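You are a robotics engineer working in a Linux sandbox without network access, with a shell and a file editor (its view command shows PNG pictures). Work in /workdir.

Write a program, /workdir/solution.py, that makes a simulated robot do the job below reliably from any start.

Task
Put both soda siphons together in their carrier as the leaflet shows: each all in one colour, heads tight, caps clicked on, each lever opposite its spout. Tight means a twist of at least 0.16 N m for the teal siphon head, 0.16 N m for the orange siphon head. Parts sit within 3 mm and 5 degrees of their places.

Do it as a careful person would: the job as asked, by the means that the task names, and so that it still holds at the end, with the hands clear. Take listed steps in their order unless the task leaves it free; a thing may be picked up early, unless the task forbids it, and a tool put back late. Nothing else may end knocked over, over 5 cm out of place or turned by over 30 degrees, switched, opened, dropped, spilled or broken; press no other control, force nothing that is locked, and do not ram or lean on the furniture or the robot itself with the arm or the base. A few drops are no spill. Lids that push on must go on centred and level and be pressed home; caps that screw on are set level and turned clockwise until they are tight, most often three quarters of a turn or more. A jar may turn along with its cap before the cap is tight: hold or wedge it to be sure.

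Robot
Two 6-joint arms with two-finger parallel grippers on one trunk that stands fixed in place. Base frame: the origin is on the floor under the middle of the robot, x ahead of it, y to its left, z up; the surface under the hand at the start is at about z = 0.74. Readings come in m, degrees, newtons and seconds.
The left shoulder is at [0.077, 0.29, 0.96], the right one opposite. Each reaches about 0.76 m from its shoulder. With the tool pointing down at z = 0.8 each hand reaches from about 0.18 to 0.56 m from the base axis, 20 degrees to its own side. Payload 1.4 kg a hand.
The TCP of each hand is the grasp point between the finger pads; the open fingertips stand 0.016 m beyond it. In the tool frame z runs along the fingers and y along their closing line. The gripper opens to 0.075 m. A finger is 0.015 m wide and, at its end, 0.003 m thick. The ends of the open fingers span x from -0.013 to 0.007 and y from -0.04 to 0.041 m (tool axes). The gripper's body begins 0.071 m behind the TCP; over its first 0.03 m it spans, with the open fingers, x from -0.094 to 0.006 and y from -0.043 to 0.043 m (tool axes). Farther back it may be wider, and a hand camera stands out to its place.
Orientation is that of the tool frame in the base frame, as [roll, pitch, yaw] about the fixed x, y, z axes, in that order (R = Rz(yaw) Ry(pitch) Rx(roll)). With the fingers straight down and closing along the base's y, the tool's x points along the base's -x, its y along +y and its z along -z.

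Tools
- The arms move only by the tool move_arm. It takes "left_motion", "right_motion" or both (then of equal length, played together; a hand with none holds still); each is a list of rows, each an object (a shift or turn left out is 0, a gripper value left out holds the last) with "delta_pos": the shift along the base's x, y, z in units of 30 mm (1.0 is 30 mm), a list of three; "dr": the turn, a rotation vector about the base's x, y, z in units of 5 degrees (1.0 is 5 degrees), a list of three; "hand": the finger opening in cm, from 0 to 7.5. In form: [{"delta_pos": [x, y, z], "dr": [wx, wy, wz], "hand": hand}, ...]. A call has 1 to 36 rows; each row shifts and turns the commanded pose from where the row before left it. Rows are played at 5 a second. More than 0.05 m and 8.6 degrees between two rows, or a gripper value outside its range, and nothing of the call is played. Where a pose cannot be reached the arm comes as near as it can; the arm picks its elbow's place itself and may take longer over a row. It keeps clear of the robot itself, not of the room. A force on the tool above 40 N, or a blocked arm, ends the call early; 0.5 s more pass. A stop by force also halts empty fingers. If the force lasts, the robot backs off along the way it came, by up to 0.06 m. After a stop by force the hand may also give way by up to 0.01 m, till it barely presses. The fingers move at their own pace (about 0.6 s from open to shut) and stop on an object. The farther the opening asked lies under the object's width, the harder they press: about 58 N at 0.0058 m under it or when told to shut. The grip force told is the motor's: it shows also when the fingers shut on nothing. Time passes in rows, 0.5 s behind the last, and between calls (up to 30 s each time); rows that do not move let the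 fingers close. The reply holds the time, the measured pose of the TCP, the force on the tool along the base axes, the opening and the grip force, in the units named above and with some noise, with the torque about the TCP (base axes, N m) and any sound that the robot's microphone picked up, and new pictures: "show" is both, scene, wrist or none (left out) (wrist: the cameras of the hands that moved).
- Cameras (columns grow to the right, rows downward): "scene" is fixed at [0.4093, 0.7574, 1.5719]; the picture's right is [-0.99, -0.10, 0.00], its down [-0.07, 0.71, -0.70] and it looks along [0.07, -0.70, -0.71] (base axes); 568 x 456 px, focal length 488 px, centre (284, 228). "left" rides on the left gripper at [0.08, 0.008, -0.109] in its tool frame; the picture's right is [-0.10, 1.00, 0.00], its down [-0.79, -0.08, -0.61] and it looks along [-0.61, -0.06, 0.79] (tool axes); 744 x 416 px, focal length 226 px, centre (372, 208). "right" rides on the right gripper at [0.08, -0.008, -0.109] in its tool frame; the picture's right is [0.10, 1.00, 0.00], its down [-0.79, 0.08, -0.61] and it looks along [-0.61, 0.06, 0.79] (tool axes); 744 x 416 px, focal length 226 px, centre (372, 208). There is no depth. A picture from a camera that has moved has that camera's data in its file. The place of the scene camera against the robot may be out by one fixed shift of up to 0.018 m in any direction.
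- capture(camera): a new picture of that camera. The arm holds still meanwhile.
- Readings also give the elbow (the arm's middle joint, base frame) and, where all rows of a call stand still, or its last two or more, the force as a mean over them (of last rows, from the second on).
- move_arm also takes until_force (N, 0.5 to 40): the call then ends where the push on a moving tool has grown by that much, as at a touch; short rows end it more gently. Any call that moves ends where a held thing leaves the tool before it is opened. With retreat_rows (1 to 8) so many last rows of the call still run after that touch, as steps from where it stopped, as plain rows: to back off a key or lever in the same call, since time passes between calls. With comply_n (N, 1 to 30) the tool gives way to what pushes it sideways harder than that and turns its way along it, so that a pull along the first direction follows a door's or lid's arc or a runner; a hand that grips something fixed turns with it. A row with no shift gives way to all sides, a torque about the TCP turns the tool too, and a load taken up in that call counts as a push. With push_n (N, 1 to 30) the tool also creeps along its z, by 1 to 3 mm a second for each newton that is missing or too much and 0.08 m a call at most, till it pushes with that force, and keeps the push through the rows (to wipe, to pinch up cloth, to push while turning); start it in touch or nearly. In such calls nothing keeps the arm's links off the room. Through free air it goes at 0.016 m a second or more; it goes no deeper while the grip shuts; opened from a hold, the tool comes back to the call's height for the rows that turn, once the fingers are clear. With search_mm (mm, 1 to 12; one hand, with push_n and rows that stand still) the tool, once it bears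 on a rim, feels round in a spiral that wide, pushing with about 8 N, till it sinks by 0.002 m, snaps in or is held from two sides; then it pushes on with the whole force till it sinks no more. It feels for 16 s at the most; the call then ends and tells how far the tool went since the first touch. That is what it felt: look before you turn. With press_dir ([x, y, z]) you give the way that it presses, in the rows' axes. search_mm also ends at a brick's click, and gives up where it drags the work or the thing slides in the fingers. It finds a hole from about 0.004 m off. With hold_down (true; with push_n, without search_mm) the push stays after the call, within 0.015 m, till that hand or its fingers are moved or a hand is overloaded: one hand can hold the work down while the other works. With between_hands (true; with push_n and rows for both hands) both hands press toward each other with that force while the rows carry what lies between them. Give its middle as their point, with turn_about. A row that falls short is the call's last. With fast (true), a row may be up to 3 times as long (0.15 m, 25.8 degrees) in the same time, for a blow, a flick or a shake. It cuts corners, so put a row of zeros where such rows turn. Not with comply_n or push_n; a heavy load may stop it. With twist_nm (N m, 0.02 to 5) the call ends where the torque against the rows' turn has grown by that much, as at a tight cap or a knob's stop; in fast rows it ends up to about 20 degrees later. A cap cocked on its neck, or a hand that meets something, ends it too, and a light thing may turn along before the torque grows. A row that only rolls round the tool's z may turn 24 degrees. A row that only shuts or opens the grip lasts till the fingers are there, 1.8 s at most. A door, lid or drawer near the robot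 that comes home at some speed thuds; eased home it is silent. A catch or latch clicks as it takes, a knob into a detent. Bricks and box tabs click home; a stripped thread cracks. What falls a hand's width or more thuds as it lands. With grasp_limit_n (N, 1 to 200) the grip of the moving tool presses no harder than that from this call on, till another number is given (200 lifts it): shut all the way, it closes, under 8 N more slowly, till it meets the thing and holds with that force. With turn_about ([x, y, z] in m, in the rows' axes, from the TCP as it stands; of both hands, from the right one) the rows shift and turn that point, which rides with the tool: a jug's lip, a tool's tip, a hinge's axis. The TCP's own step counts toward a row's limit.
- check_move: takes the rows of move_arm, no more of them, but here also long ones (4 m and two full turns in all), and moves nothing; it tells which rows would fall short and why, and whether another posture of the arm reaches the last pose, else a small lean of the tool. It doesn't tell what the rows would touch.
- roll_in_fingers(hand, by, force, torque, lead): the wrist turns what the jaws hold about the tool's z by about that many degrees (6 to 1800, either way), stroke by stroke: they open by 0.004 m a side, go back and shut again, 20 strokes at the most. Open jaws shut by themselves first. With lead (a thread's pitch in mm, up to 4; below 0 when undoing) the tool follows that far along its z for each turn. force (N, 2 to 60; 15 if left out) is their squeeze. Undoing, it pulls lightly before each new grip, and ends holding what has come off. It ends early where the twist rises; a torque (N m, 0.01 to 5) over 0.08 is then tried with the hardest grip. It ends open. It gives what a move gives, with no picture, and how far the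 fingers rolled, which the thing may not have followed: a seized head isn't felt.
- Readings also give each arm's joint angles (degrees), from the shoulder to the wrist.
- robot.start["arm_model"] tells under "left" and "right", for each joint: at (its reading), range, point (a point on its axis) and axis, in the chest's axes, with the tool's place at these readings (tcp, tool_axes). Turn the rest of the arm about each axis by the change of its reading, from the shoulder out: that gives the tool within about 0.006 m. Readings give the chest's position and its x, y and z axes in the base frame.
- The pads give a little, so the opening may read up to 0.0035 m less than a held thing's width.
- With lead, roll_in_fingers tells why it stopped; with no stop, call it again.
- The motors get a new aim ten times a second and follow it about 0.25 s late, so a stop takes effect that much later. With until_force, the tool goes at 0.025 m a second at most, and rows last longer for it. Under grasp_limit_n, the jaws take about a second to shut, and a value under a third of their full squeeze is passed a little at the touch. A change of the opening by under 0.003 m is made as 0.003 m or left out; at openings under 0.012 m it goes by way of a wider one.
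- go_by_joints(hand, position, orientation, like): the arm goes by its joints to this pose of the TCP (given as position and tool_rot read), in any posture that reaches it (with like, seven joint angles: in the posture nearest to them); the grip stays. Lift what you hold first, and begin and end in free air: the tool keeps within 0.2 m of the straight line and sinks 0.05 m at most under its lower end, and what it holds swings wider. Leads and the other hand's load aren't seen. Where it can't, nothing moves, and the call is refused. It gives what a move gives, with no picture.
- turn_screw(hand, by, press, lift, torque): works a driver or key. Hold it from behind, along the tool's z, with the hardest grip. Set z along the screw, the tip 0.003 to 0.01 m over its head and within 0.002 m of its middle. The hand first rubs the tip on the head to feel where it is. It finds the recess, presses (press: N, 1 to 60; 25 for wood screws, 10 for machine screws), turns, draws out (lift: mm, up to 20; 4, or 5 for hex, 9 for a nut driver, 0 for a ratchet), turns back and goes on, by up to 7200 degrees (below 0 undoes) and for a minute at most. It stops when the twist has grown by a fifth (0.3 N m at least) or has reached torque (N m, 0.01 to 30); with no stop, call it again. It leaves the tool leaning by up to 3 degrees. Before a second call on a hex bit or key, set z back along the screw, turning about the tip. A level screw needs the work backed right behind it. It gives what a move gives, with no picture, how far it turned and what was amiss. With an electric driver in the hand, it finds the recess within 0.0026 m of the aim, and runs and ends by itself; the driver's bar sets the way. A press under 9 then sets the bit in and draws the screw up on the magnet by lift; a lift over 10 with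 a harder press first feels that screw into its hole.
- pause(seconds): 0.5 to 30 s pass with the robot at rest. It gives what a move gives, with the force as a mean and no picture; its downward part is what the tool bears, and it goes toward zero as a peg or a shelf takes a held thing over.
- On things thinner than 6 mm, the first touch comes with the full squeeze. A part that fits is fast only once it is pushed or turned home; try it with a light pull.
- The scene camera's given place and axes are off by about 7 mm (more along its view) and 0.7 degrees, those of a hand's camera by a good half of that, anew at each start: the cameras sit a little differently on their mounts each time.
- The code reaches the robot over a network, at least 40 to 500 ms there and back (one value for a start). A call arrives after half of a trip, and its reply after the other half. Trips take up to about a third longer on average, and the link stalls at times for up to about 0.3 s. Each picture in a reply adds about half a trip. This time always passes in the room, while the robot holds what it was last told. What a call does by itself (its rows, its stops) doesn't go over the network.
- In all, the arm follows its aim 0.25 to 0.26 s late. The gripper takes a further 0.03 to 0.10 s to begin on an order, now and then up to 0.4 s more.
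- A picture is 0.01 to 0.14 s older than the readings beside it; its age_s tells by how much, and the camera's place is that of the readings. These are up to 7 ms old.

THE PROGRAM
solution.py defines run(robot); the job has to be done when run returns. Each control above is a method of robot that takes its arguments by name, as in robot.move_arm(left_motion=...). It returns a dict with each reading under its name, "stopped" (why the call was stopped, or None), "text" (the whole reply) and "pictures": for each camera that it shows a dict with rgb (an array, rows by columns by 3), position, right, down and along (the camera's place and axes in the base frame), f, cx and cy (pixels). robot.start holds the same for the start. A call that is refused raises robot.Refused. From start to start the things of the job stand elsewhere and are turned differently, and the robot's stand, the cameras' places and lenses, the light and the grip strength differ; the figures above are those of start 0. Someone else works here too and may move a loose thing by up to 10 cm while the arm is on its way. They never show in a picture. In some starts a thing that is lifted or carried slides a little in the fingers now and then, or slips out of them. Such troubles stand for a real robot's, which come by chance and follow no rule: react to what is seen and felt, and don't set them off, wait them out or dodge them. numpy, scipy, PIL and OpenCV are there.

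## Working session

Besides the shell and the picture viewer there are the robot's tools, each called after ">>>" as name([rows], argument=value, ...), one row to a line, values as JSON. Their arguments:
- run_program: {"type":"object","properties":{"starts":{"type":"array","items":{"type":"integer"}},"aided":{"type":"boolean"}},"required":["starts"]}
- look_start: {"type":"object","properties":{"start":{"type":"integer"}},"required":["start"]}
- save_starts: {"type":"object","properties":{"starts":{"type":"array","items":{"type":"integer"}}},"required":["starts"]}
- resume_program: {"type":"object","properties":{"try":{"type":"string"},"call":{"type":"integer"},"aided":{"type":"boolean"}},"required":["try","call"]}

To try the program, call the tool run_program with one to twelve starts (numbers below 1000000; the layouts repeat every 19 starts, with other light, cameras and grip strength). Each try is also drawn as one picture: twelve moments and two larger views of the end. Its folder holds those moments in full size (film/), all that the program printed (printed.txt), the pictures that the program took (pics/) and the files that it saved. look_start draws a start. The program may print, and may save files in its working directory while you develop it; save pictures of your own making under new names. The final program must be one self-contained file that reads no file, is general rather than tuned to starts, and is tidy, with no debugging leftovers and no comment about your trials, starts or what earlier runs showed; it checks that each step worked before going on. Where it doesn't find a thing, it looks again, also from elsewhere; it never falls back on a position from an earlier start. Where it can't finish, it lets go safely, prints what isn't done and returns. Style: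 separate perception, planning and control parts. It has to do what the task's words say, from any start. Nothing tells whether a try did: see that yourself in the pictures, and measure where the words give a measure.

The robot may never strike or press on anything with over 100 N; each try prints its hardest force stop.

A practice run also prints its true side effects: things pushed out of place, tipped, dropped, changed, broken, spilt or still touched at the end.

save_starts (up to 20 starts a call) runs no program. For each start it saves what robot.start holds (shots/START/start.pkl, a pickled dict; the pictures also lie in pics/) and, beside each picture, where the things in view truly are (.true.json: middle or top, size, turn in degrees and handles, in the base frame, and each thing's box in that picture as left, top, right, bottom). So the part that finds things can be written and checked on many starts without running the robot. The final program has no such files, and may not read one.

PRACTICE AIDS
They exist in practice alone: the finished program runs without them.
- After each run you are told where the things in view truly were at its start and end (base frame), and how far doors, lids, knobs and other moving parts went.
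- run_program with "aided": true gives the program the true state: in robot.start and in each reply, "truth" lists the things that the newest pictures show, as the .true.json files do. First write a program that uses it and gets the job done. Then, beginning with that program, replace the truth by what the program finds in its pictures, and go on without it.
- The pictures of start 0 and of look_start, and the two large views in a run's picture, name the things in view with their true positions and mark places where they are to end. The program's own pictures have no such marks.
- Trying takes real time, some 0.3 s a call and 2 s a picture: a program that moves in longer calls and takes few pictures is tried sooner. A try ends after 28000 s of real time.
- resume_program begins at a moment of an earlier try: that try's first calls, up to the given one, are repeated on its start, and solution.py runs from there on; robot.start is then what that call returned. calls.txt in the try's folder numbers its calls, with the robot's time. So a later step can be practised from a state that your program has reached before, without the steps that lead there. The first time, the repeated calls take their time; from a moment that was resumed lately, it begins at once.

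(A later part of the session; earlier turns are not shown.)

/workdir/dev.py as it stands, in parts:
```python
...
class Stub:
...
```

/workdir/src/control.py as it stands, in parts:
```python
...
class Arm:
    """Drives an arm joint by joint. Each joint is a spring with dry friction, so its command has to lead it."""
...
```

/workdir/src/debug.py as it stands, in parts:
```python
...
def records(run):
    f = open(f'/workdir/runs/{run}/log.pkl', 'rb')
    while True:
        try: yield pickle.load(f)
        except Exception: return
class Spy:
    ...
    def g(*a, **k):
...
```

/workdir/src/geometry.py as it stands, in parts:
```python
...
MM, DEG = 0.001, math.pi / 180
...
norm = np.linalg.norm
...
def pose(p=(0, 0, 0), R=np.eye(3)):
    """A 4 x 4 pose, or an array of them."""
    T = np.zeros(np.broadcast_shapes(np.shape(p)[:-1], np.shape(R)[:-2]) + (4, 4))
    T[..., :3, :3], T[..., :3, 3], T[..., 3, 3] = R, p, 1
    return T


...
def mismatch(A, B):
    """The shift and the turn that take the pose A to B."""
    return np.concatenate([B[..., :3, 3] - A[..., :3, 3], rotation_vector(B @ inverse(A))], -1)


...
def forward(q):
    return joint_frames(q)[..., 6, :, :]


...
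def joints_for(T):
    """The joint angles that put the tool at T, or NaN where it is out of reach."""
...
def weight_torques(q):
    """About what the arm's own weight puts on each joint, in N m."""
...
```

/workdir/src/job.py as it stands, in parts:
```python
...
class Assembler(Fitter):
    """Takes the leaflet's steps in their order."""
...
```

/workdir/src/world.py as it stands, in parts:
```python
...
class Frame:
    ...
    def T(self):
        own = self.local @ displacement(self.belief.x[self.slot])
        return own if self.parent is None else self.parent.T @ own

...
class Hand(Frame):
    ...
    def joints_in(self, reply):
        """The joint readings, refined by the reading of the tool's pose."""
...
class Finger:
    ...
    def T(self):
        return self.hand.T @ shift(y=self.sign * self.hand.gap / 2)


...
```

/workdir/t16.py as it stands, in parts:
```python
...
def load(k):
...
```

```bash
cd /workdir && cat > t71.py <<'EOF'
exec(open('/workdir/dev.py').read())
P=[];R=[]
for d in sorted(glob.glob('runs/02[79]_start*')):
    for r in records(d[5:]):
        if r[1]=='pulse': P.append((d,r[0],r[2],*r[3:]))
        if r[1]=='run': R.append((d,r[0],r[2],r[3],r[4],r[5],r[6]))
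pickle.dump((P,R),open('/tmp/pulses.pkl','wb'));print(len(P),len(R))
EOF
timeout 500 python3 t71.py; cat > t72.py <<'EOF'
exec(open('/workdir/dev.py').read())
P,R=pickle.load(open('/tmp/pulses.pkl','rb'))
q0=np.array([p[3] for p in P]);want=np.array([p[4] for p in P]);got=np.array([p[5] for p in P])-q0
e=mismatch(forward(q0+want),forward(q0+got));w=mismatch(forward(q0),forward(q0+want))
err=norm(e[:,:3],axis=1)/MM;size=norm(w[:,:3],axis=1)/MM
for lo,hi in ((28,45),(45,52),(52,60),(60,70),(70,85),(85,110),(110,175)):
    s=f'{lo}-{hi}: '
    m0=(q0[:,2]>lo*DEG)&(q0[:,2]<=hi*DEG)
    for name,m in (('elbow',want[:,2]!=0),('shoulder only',(want[:,2]==0)&(want[:,1]!=0)),('neither',(want[:,2]==0)&(want[:,1]==0))):
        m=m&m0
        if m.any(): s+=f'| {name} n={m.sum()} want {np.median(size[m]):.1f} err {np.median(err[m]):.1f} p90 {np.percentile(err[m],90):.1f} '
    print(s)
print('runs')
end=np.array([r[4][-1] for r in R]);g=np.array([r[5] for r in R]);e=mismatch(forward(end),forward(g))/MM;n=np.array([len(r[4]) for r in R]);down=forward(end)[:,2,3]<forward(np.array([r[3] for r in R]))[:,2,3]
for lo,hi in ((28,45),(45,52),(52,60),(60,70),(70,85),(85,110),(110,175)):
    m=(end[:,2]>lo*DEG)&(end[:,2]<=hi*DEG)&(n<8)&down&(forward(end)[:,2,3]<-0.13)
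    if m.any(): print(lo,hi,m.sum(),'mean',e[m,:3].mean(0),'sd',e[m,:3].std(0),'joint mean',((g-end)[m]/DEG).mean(0),'sd',((g-end)[m]/DEG).std(0))
EOF
python3 t72.py
```

```text
4967 4200
28-45: | elbow n=64 want 6.0 err 5.9 p90 17.6 | shoulder only n=6 want 4.0 err 9.0 p90 14.9 | neither n=7 want 1.5 err 2.1 p90 8.9 
45-52: | elbow n=81 want 5.4 err 3.4 p90 17.0 | shoulder only n=54 want 2.7 err 1.5 p90 4.0 | neither n=22 want 1.3 err 1.2 p90 3.4 
52-60: | elbow n=296 want 3.5 err 2.6 p90 11.0 | shoulder only n=264 want 2.8 err 1.7 p90 4.0 | neither n=113 want 0.9 err 0.8 p90 3.7 
60-70: | elbow n=552 want 2.6 err 2.1 p90 7.8 | shoulder only n=593 want 2.9 err 1.5 p90 3.2 | neither n=336 want 0.6 err 0.6 p90 2.1 
70-85: | elbow n=289 want 3.5 err 2.4 p90 12.4 | shoulder only n=414 want 2.7 err 1.3 p90 2.6 | neither n=294 want 0.8 err 0.5 p90 1.6 
85-110: | elbow n=226 want 4.8 err 2.4 p90 17.9 | shoulder only n=416 want 2.8 err 1.4 p90 3.5 | neither n=221 want 1.7 err 0.8 p90 1.7 
110-175: | elbow n=158 want 4.5 err 2.4 p90 5.6 | shoulder only n=458 want 2.8 err 1.5 p90 3.4 | neither n=98 want 1.7 err 0.9 p90 2.0 
runs
28 45 10 mean [-0.96  0.61 -5.77] sd [1.94 1.62 3.47] joint mean [ 0.07  0.51  0.14 -0.28 -0.07 -0.04] sd [0.2  0.55 1.32 0.93 0.26 0.25]
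45 52 23 mean [-0.72 -0.77 -1.23] sd [2.31 1.49 2.31] joint mean [-0.06 -0.1   0.48 -0.36 -0.02  0.02] sd [0.14 0.35 0.84 0.7  0.19 0.18]
52 60 22 mean [-0.54 -0.16 -1.43] sd [1.56 1.35 1.7 ] joint mean [-0.01  0.06  0.2  -0.16 -0.03  0.06] sd [0.18 0.23 0.59 0.6  0.16 0.18]
60 70 16 mean [ 0.09  0.41 -0.4 ] sd [1.43 1.49 0.92] joint mean [ 0.04  0.1  -0.14  0.05  0.03  0.01] sd [0.17 0.21 0.47 0.39 0.22 0.18]
70 85 49 mean [-0.09 -0.14 -0.59] sd [1.47 1.37 1.44] joint mean [ 0.01  0.05  0.04 -0.04 -0.07  0.06] sd [0.18 0.26 0.48 0.41 0.22 0.2 ]
85 110 98 mean [-0.44 -0.03 -0.39] sd [1.56 1.46 1.15] joint mean [-0.05  0.01  0.11 -0.08 -0.02  0.01] sd [0.18 0.22 0.4  0.3  0.19 0.19]
110 175 190 mean [-0.17 -0.15 -0.01] sd [1.34 1.23 1.1 ] joint mean [-0.01 -0.04  0.06 -0.    0.02  0.  ] sd [0.2  0.24 0.31 0.3  0.2  0.2 ]
```

```bash
cd /workdir && cat > t73.py <<'EOF'
exec(open('/workdir/dev.py').read())
P,R=pickle.load(open('/tmp/pulses.pkl','rb'))
q0=np.array([p[3] for p in P]);want=np.array([p[4] for p in P]);got=np.array([p[5] for p in P])-q0;call=np.array([p[1] for p in P])
e=mismatch(forward(q0+want),forward(q0+got));err=norm(e[:,:3],axis=1)/MM
K=np.array([p[6] for p in P]);L=np.array([p[7] for p in P])
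for lo,hi in ((0,110),(110,200),(200,330),(330,500),(500,700),(700,1200)):
    m=(call>lo)&(call<=hi)&(want[:,2]!=0)
    print(lo,hi,m.sum(),'err',np.percentile(err[m],[50,90]),'elbow |got-want|',np.percentile(abs(got-want)[m,2]/DEG,[50,90]),'ratio',np.percentile((got[m,2]/want[m,2]),[10,25,50,75,90]),'kicks',K[m][:,:,2].mean(0),'lead mean',L[m][:,:,2].mean(1).mean().round(2),L[m][:,:,2].mean(1).std().round(2))
print('drift by run: mean of elbow leads every 25 runs')
for d in sorted({r[0] for r in R})[12:]:
    for side in ('left','right'):
        own=[r for r in R if r[0]==d and r[2]==side]
        print(d[5:],side[0],' '.join(f'{r[6][:,2].mean():.1f}' for r in own[::8]))
EOF
python3 t73.py
```

```text
0 110 189 err [ 2.45 13.26] elbow |got-want| [0.21 0.66] ratio [0.04 0.28 1.11 2.25 3.38] kicks [ 0.75 -0.86] lead mean -0.13 0.11
110 200 240 err [1.96 9.3 ] elbow |got-want| [0.24 0.81] ratio [-0.09  0.2   1.33  2.82  4.42] kicks [ 0.73 -0.8 ] lead mean -0.16 0.16
200 330 247 err [1.91 5.59] elbow |got-want| [0.2  0.63] ratio [-0.11  0.12  1.07  2.25  3.46] kicks [ 0.82 -0.72] lead mean -0.08 0.26
330 500 244 err [ 3.52 15.95] elbow |got-want| [0.33 1.06] ratio [-0.37  0.05  0.68  1.86  3.51] kicks [ 1.09 -0.69] lead mean 0.23 0.38
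500 700 298 err [ 2.96 17.5 ] elbow |got-want| [0.26 0.84] ratio [-0.13  0.1   0.88  2.24  4.03] kicks [ 0.95 -0.9 ] lead mean -0.11 0.62
700 1200 393 err [ 2.48 10.57] elbow |got-want| [0.3  1.04] ratio [-0.8   0.01  0.86  2.32  4.19] kicks [ 0.84 -1.09] lead mean -0.44 0.61
drift by run: mean of elbow leads every 25 runs
029_start38 l 0.0 -0.1 -0.2 -0.1 -0.2 0.0 0.1 -0.1 -0.2 -0.2 -0.1 -0.0 -0.2
029_start38 r 0.0 0.1 0.4 0.7 0.5 0.6 0.3 0.1 0.2 0.3 0.5 0.2 0.2
029_start39 l 0.0 -0.1 -0.2 -0.2 -0.2 -0.2 -0.3 -0.2 -0.4 -0.7 -1.0 -0.9 -0.8 -0.8 -1.1 -1.2 -1.1 -1.3 -1.2
029_start39 r 0.0 -0.1 0.1 0.2
029_start41 l 0.0 0.1 -0.1 -0.3 -0.4 -0.7 -0.7 -0.9 -0.9 -1.1
029_start41 r 0.0 -0.2 -0.2 -0.3 -0.3 -0.2
029_start44 l 0.0 -0.2 -0.2 -0.1 -0.2
029_start44 r 0.0 -0.1 -0.1 -0.2 -0.3 -0.3 -0.4 -0.4 -0.3 -0.1 -0.2 -0.2 -0.2 -0.5 -0.9 -1.0 -1.0 -1.3 -1.3 -1.0 -0.6
029_start45 l 0.0 -0.1 -0.3 -0.2 -0.1 0.1 -0.0 0.0
029_start45 r 0.0 -0.1 -0.2 -0.3 -0.5 -0.6 -0.5 -0.5 -0.6 -0.7 -0.6 -0.8 -1.0 -1.1 -1.3 -1.1 -1.5
029_start46 l 0.0 0.0 0.0 0.1 0.2 0.0 -0.1 -0.1 -0.2 -0.3 -0.2 -0.2 -0.2 -0.2 -0.1 -0.4 -0.4 -0.4 -0.3
029_start46 r 0.0 0.1 -0.2 0.0 0.0 -0.1 -0.5 -0.3
029_start47 l 0.0 0.0 -0.0 -0.0 -0.1 0.1 0.1
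029_start47 r 0.0 -0.1 -0.4 -0.4
029_start49 l 0.0 0.0 -0.1 -0.1 -0.0 0.0 0.3 0.3 0.1 -0.2 0.3 0.4 0.3 0.1 -0.1 -0.1 -0.2 0.3 0.2 -0.0 0.0 -0.2 -0.2 0.1 -0.1 0.0 0.3 0.0 0.2 0.7 0.9 0.9 0.7 0.6 0.3 0.1 0.0 0.2 -0.1 0.1 0.0 -0.1 -0.1 -0.5 -0.3 -0.6 -0.5 -0.4 -0.6 -0.7 -0.8 -0.8 -0.9 -0.9 -1.1 -1.0 -1.0 -1.0 -1.0 -0.9 -0.8 -0.8 -1.0 -0.8 -1.0 -1.0
029_start49 r 0.0 0.0 -0.1 -0.3 -0.1 -0.1 -0.3 -0.2 0.0 0.1 0.2 0.2 0.2 0.2 -0.1 -0.2 -0.0
029_start51 l 0.0 -0.1 -0.1 -0.2 -0.3 -0.4 -0.3 -0.2 -0.3 -0.4 -0.2 -0.3
029_start51 r 0.0 -0.1 -0.2 -0.1 -0.1 0.1 0.2 0.1 -0.0 -0.4 -0.5 -0.4 -0.8 -0.9
029_start52 l 0.0 -0.0 0.1 -0.1
029_start52 r 0.0 -0.1 -0.1 -0.1 0.1 0.2 0.3 0.3 0.3 0.1 0.2 0.3 0.3 0.2 0.3 0.3 0.3 0.5 0.5 0.6 0.5 0.2
029_start54 l 0.0 -0.0 -0.2 -0.3 -0.2 -0.1 -0.1 -0.2 -0.2 -0.2 -0.1 -0.2 -0.3 -0.4
029_start54 r 0.0 0.0 0.2 0.5 0.5 0.4 0.5 0.4 0.0 -0.2 0.0 0.2 0.2 0.2
029_start56 l 0.0 -0.0 0.0 0.3 0.2 -0.0 -0.2
029_start56 r 0.0 -0.1 -0.1 -0.1 -0.1 -0.1 -0.1 -0.3 -0.3 -0.4 -0.4 -0.5 -0.5 -0.3 -0.4 -0.4 -0.3 -0.5
```

```bash
cd /workdir && head -c 1500 runs/029_start45/calls.txt; echo; cat > t74.py <<'EOF'
"""is the drift what rounding the rows would give?"""
exec(open('/workdir/dev.py').read())
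for run,side in (('029_start45','right'),('029_start39','left'),('029_start41','left')):
    Rr=list(records(run));k=Assembler(Stub(Rr[0][2]));h=k.world.hands[side];C0=forward(h.reading)
    C={n:C0.copy() for n in (None,2,3)};out={n:[] for n in C};L=[]
    def step(T,p,r): return pose(T[:3,3]+p*0.03,Rotation.from_rotvec(r*5*DEG).as_matrix()@T[:3,:3])
    for x in Rr:
        if x[1]=='call' and x[2]=='move_arm':
            for row in x[3].get(side+'_motion',[]):
                if 'delta_pos' in row:
                    for n in C: C[n]=step(C[n],*[np.array(row[a]) if n is None else np.round(row[a],n) for a in ('delta_pos','dr')])
        if x[1]=='call' and x[2]=='go_by_joints' and x[3]['hand']==side:
            for n in C: C[n]=forward(h.joints_in(x[4]))
        if x[1]=='run' and x[2]==side:
            q=x[5];fr=Arm.FRICTION[0]+Arm.FRICTION[1]*abs(weight_torques(q));L.append(-x[6].mean(0)*fr/DEG)
            for n in (2,3): out[n].append((joints_for(C[n])-joints_for(C[None]))/DEG)
    L=np.array(L)
    print(run,side)
    for j in range(6):
        print(' j',j,'leads',np.round(L[::12,j],1),'\n     r2   ',np.round(np.array(out[2])[::12,j],1))
EOF
python3 t74.py
```

```text
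1 0.9 s capture
2 2.0 s capture
3 2.6 s capture
4 7.9 s move_arm
5 8.1 s capture
6 12.7 s move_arm
7 12.9 s capture
8 16.1 s move_arm
9 16.4 s capture
10 20.7 s move_arm
11 20.9 s capture
12 25.1 s move_arm
13 25.4 s capture
14 29.4 s move_arm
15 34.4 s move_arm
16 34.6 s capture
17 39.0 s move_arm
18 39.2 s capture
19 42.3 s move_arm
20 42.6 s capture
21 46.6 s move_arm
22 46.9 s capture
23 51.0 s move_arm
24 51.4 s capture
25 55.2 s move_arm
26 55.4 s capture
27 76.6 s move_arm
28 76.8 s capture
29 79.6 s move_arm
30 79.8 s capture
31 81.1 s move_arm
32 82.2 s move_arm
33 83.8 s move_arm
34 86.6 s move_arm
35 86.8 s capture
36 91.6 s move_arm
37 91.8 s capture
38 97.8 s move_arm
39 99.7 s move_arm
40 99.9 s capture
41 100.3 s capture
42 101.8 s move_arm
43 103.1 s move_arm
44 104.8 s move_arm
45 105.9 s move_arm
46 106.1 s capture
47 106.6 s capture
48 108.3 s move_arm
49 109.5 s move_arm
50 110.6 s move_arm
51 110.8 s capture
52 111.3 s capture
53 114.5 s move_arm
54 114.8 s capture
55 116.1 s move_arm
56 118.4 s move_arm
57 118.7 s capture
58 119.2 s capture
59 126.8 s move_arm
60 134.1 s move_arm
61 134.3 s capture
62 137.1 s move_arm
63 137.3 s capture
64 138.8 s move_arm
65 140.0 s move_arm
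66 141.5 s move_arm
67 144.2 s move_arm
68 144.4 s capture
69 153.0 s move_arm
70 153.2 s capture
71 160.3 s move_arm
72 162.2 s move_arm
73 162.7 s capture
74 163.4 s capture
75 165.4 s move_arm
76 167.4 s move_arm
77 168.5 s move_arm
78 169.6 s move_arm
79 169.8 s capture
80 170.5
029_start45 right
 j 0 leads [-0.  -0.  -0.   0.   0.  -0.  -0.   0.1  0.   0.1  0.1] 
     r2    [-0.  -0.3  0.2 -0.1  0.9 -0.1 -0.2  0.3  0.2 -0.5 -0.2]
 j 1 leads [-0.   0.   0.   0.1  0.1 -0.1  0.  -0.1 -0.2 -0.1  0.1] 
     r2    [-0.1  0.6  0.3  0.8  0.9  1.  -0.5 -2.  -1.7 -0.6 -1.1]
 j 2 leads [-0.   0.2  0.3  0.5  0.3  0.4  0.6  0.7  1.   1.   1. ] 
     r2    [-0.  -1.  -0.1 -1.  -0.4 -0.6  1.1  3.   3.7  2.   2.6]
 j 3 leads [-0.   0.1 -0.  -0.1 -0.1 -0.3 -0.3 -0.4 -0.4 -0.5 -0.5] 
     r2    [ 0.   0.5 -0.1  0.7 -0.2  0.3  0.7  0.2 -0.6  0.1 -0.1]
 j 4 leads [-0.  -0.  -0.  -0.   0.1  0.2  0.2  0.1  0.2  0.2  0.2] 
     r2    [ 0.   0.6  0.4  0.2 -0.  -0.5 -0.4 -1.1 -0.1 -0.   0.6]
 j 5 leads [-0.  -0.   0.   0.   0.   0.1  0.1  0.   0.1  0.1  0.1] 
     r2    [-0.2  0.1 -0.1 -0.4 -1.5 -0.7  0.4 -0.5 -1.1 -0.6 -1.1]
029_start39 left
 j 0 leads [-0.   0.  -0.  -0.  -0.  -0.1 -0.1 -0.1 -0.1 -0.1 -0.1 -0.1 -0.1] 
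     r2    [-0.1  0.   0.3 -0.3 -0.3 -0.1  0.4  0.8  2.7  3.6  2.9  3.   3.1]
 j 1 leads [-0.   0.1  0.3  0.4  0.2  0.2 -0.  -0.1  0.1  0.2  0.3  0.6  0.3] 
     r2    [-0.1 -0.2 -0.  -0.1 -0.4  0.6 -0.1 -1.2 -0.1 -0.7 -2.3 -1.6  0.7]
 j 2 leads [-0.   0.2  0.2  0.2  0.3  0.3  0.7  0.8  0.8  0.8  1.2  1.1  1.1] 
     r2    [ 0.   0.3 -0.   0.2  0.8 -1.5  1.2  2.8  1.1  1.5  4.1  2.3 -2.1]
 j 3 leads [-0.   0.1  0.  -0.   0.   0.1 -0.1 -0.1 -0.2 -0.5 -0.7 -0.5 -0.6] 
     r2    [ 0.1 -0.2  0.3 -0.1 -0.5  2.  -0.5 -2.  -1.3 -1.4 -2.8 -1.6  2.8]
 j 4 leads [-0.  -0.  -0.  -0.  -0.  -0.1 -0.2 -0.1 -0.1 -0.1 -0.1 -0.   0. ] 
     r2    [-0.  -0.2 -0.5  0.1  0.5  0.5 -0.2 -0.9 -3.4 -3.1 -3.5 -3.4 -3.5]
 j 5 leads [-0.  -0.  -0.   0.   0.  -0.  -0.1 -0.1 -0.1 -0.1 -0.1 -0.1 -0.1] 
     r2    [ 0.1  0.1  0.1 -0.   0.1  0.6  1.   0.2  0.4 -1.7 -0.8 -1.  -1.1]
029_start41 left
 j 0 leads [-0.   0.1  0.1  0.1  0.1  0.1  0.2] 
     r2    [-0.   0.3  0.2  0.3  0.3  0.3  0.8]
 j 1 leads [-0.   0.2  0.  -0.1 -0.2 -0.3 -0.2] 
     r2    [ 0.1  0.1 -0.1 -1.4 -1.3 -0.8 -0.3]
 j 2 leads [-0.   0.   0.2  0.6  0.7  0.8  1. ] 
     r2    [-0.  -0.2  0.7  2.4  2.5  0.7 -0.1]
 j 3 leads [-0.   0.2  0.2 -0.1 -0.1 -0.  -0.2] 
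     r2    [-0.1  0.1 -1.1 -1.3 -2.   0.8  0.7]
 j 4 leads [-0.  -0.  -0.   0.   0.1 -0.  -0. ] 
     r2    [-0.  -0.4 -0.1 -0.2 -0.1  0.2  0.9]
 j 5 leads [-0.   0.  -0.  -0.  -0.1 -0.1 -0.1] 
     r2    [ 0.  -0.3 -0.7 -0.4 -0.9 -1.5 -2.2]
```

```bash
cd /workdir && cat > t75.py <<'EOF'
exec(open('/workdir/dev.py').read())
P,R=pickle.load(open('/tmp/pulses.pkl','rb'))
q0=np.array([p[3] for p in P]);want=np.array([p[4] for p in P])/DEG;got=(np.array([p[5] for p in P])-q0)/DEG;call=np.array([p[1] for p in P])
K=np.array([p[6] for p in P]);L=np.array([p[7] for p in P]);fr=np.array([Arm.FRICTION[0]+Arm.FRICTION[1]*abs(weight_torques(q)) for q in q0])/DEG
early=call<330
for j in range(6):
    s=f'j{j} '
    for lo,hi in ((0.001,0.1),(0.1,0.2),(0.2,0.35),(0.35,0.6),(0.6,3)):
        m=early&(abs(want[:,j])>lo)&(abs(want[:,j])<=hi);g=got[m,j]*np.sign(want[m,j])
        if m.sum()>3: s+=f'| w{abs(want[m,j]).mean():.2f} n{m.sum()} got {np.percentile(g,[10,50,90])} '
    m=early&(want[:,j]==0);s+=f'| unasked {np.percentile(abs(got[m,j]),[50,90,99])}'
    print(s)
# the elbow's answer against the kick's size, by what the shoulder does
j=2;A=np.where(want[:,j]>0,K[:,0,j],-K[:,1,j])+2.4*np.sqrt(abs(want[:,j])/fr[:,j]);g=got[:,j]*np.sign(want[:,j])
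for name,mm in (('alone',want[:,1]==0),('same way',want[:,1]*want[:,2]>0),('against',want[:,1]*want[:,2]<0)):
    s=name+' '
    for lo,hi in ((0,1.3),(1.3,1.6),(1.6,1.9),(1.9,2.2),(2.2,2.6),(2.6,9)):
        m=early&mm&(want[:,j]!=0)&(A>lo)&(A<=hi)
        if m.sum()>3: s+=f'| A{A[m].mean():.1f} n{m.sum()} {np.percentile(g[m],[10,50,90])} '
    print(s)
EOF
python3 t75.py
```

```text
j0 | w0.09 n5 got [-0.06  0.09  0.18] | w0.16 n70 got [-0.01  0.11  0.28] | w0.25 n60 got [0.02 0.23 0.4 ] | w0.47 n12 got [0.32 0.51 0.65] | w0.83 n6 got [-0.41 -0.23  0.77] | unasked [0.03 0.09 0.16]
j1 | w0.08 n128 got [-0.01  0.04  0.23] | w0.15 n429 got [-0.    0.08  0.39] | w0.28 n659 got [0.05 0.3  0.65] | w0.45 n276 got [0.16 0.52 1.05] | w0.79 n98 got [0.41 1.07 2.11] | unasked [0.02 0.05 0.08]
j2 | w0.09 n42 got [-0.02  0.09  0.42] | w0.16 n222 got [-0.03  0.13  0.73] | w0.26 n300 got [-0.    0.34  1.  ] | w0.45 n86 got [0.03 0.51 1.27] | w0.71 n25 got [0.1  0.97 1.83] | unasked [0.02 0.11 0.64]
j3 | w0.08 n77 got [-0.    0.06  0.32] | w0.15 n291 got [-0.02  0.13  0.41] | w0.27 n384 got [0.01 0.29 0.69] | w0.45 n275 got [0.06 0.49 0.99] | w0.86 n105 got [0.44 0.95 1.64] | unasked [0.02 0.1  0.54]
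j4 | w0.08 n28 got [-0.02  0.04  0.19] | w0.15 n218 got [0.   0.13 0.3 ] | w0.26 n204 got [0.09 0.29 0.48] | w0.46 n103 got [0.19 0.46 0.68] | w0.84 n34 got [0.47 0.71 1.26] | unasked [0.02 0.07 0.12]
j5 | w0.08 n167 got [0.   0.09 0.19] | w0.15 n439 got [0.02 0.15 0.3 ] | w0.26 n405 got [0.12 0.28 0.43] | w0.45 n243 got [0.31 0.47 0.64] | w0.82 n137 got [0.51 0.72 0.99] | unasked [0.01 0.04 0.08]
alone | A1.2 n15 [0.   0.07 0.8 ] | A1.5 n43 [-0.03  0.07  0.65] | A1.8 n79 [-0.03  0.26  0.9 ] | A2.0 n77 [-0.03  0.19  0.73] | A2.4 n38 [-0.11  0.27  0.79] | A2.8 n16 [-0.09  0.08  0.74] 
same way | A1.2 n5 [-0.03  0.03  0.17] | A1.5 n8 [0.01 0.06 0.25] | A1.8 n52 [0.01 0.28 0.78] | A2.0 n89 [-0.01  0.36  1.16] | A2.4 n77 [0.   0.53 1.31] | A2.9 n37 [-0.07  0.66  1.6 ] 
against | A1.2 n4 [0.02 0.13 0.43] | A1.5 n15 [0.04 0.23 0.56] | A1.8 n31 [0.03 0.38 1.  ] | A2.0 n48 [-0.    0.19  0.85] | A2.4 n31 [0.08 0.36 0.76] | A2.8 n10 [0.61 0.78 1.03] 
```

```bash
cd /workdir && ls && wc -l src/*.py && cat build.py sub.py
```

```text
__pycache__
a.txt
b.txt
build.py
dev.json
dev.py
e1.py
e10.py
e11.py
e12.py
e2.py
e3.py
e4.py
e5.py
e6.py
e7.py
e8.py
e9.py
ed1.py
ed10.py
ed11.py
ed12.py
ed13.py
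ed14.py
ed15.py
ed16.py
ed17.py
ed2.py
ed3.py
ed4.py
ed5.py
ed6.py
ed7.py
ed8.py
ed9.py
fitshape.py
g.py
l.py
log.pkl
log.txt
mont.py
old
pics
ps.log
pulses.pkl
refit.py
reg.py
runs
shots
solution.py
src
start0
sub.py
t1.py
t10.py
t11.py
t12.py
t13.py
t14.py
t15.py
t16.py
t17.py
t18.py
t19.py
t2.py
t20.py
t21.py
t22.py
t23.py
t24.py
t25.py
t26.py
t27.py
t28.py
t29.py
t3.py
t30.py
t31.py
t32.py
t33.py
t34.py
t35.py
t36.py
t37.py
t38.py
t39.py
t4.py
t40.py
t41.py
t42.py
t43.py
t44.py
t45.py
t46.py
t47.py
t48.py
t49.py
t5.py
t50.py
t51.py
t52.py
t53.py
t54.py
t55.py
t56.py
t57.py
t58.py
t59.py
t6.py
t60.py
t61.py
t62.py
t63.py
t64.py
t65.py
t66.py
t67.py
t68.py
t69.py
t7.py
t70.py
t71.py
t72.py
t73.py
t74.py
t75.py
t8.py
t9.py
v
v.py
views0.pkl
   204 src/control.py
   182 src/debug.py
   192 src/find.py
   185 src/geometry.py
   671 src/job.py
    69 src/parts.py
   451 src/plan.py
   139 src/shapes.py
   190 src/view.py
   448 src/world.py
  2731 total
import sys,json
N='geometry shapes parts view world find plan control job'.split()
final=sys.argv[1:]==['final']
if not final:
    N.append('debug');json.dump({a.split('=')[0]:a.split('=')[1] for a in sys.argv[1:]},open('/workdir/dev.json','w'))
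open('/workdir/solution.py','w').write('\n\n'.join(open(f'/workdir/src/{n}.py').read() for n in N))
import os
os.chdir('/workdir')
def sub(fn,a,b,cnt=1):
    fn=fn if '/' in fn else f'src/{fn}.py'
    s=open(fn).read()
    assert a in s,(fn,a)
    open(fn,'w').write(s.replace(a,b,cnt))
def span_sub(fn,a,b,new):
    """replace from the start of a up to (not including) b"""
    fn=fn if '/' in fn else f'src/{fn}.py'
    s=open(fn).read();i=s.index(a);j=len(s) if b is None else s.index(b,i+1)
    open(fn,'w').write(s[:i]+new+s[j:])
```

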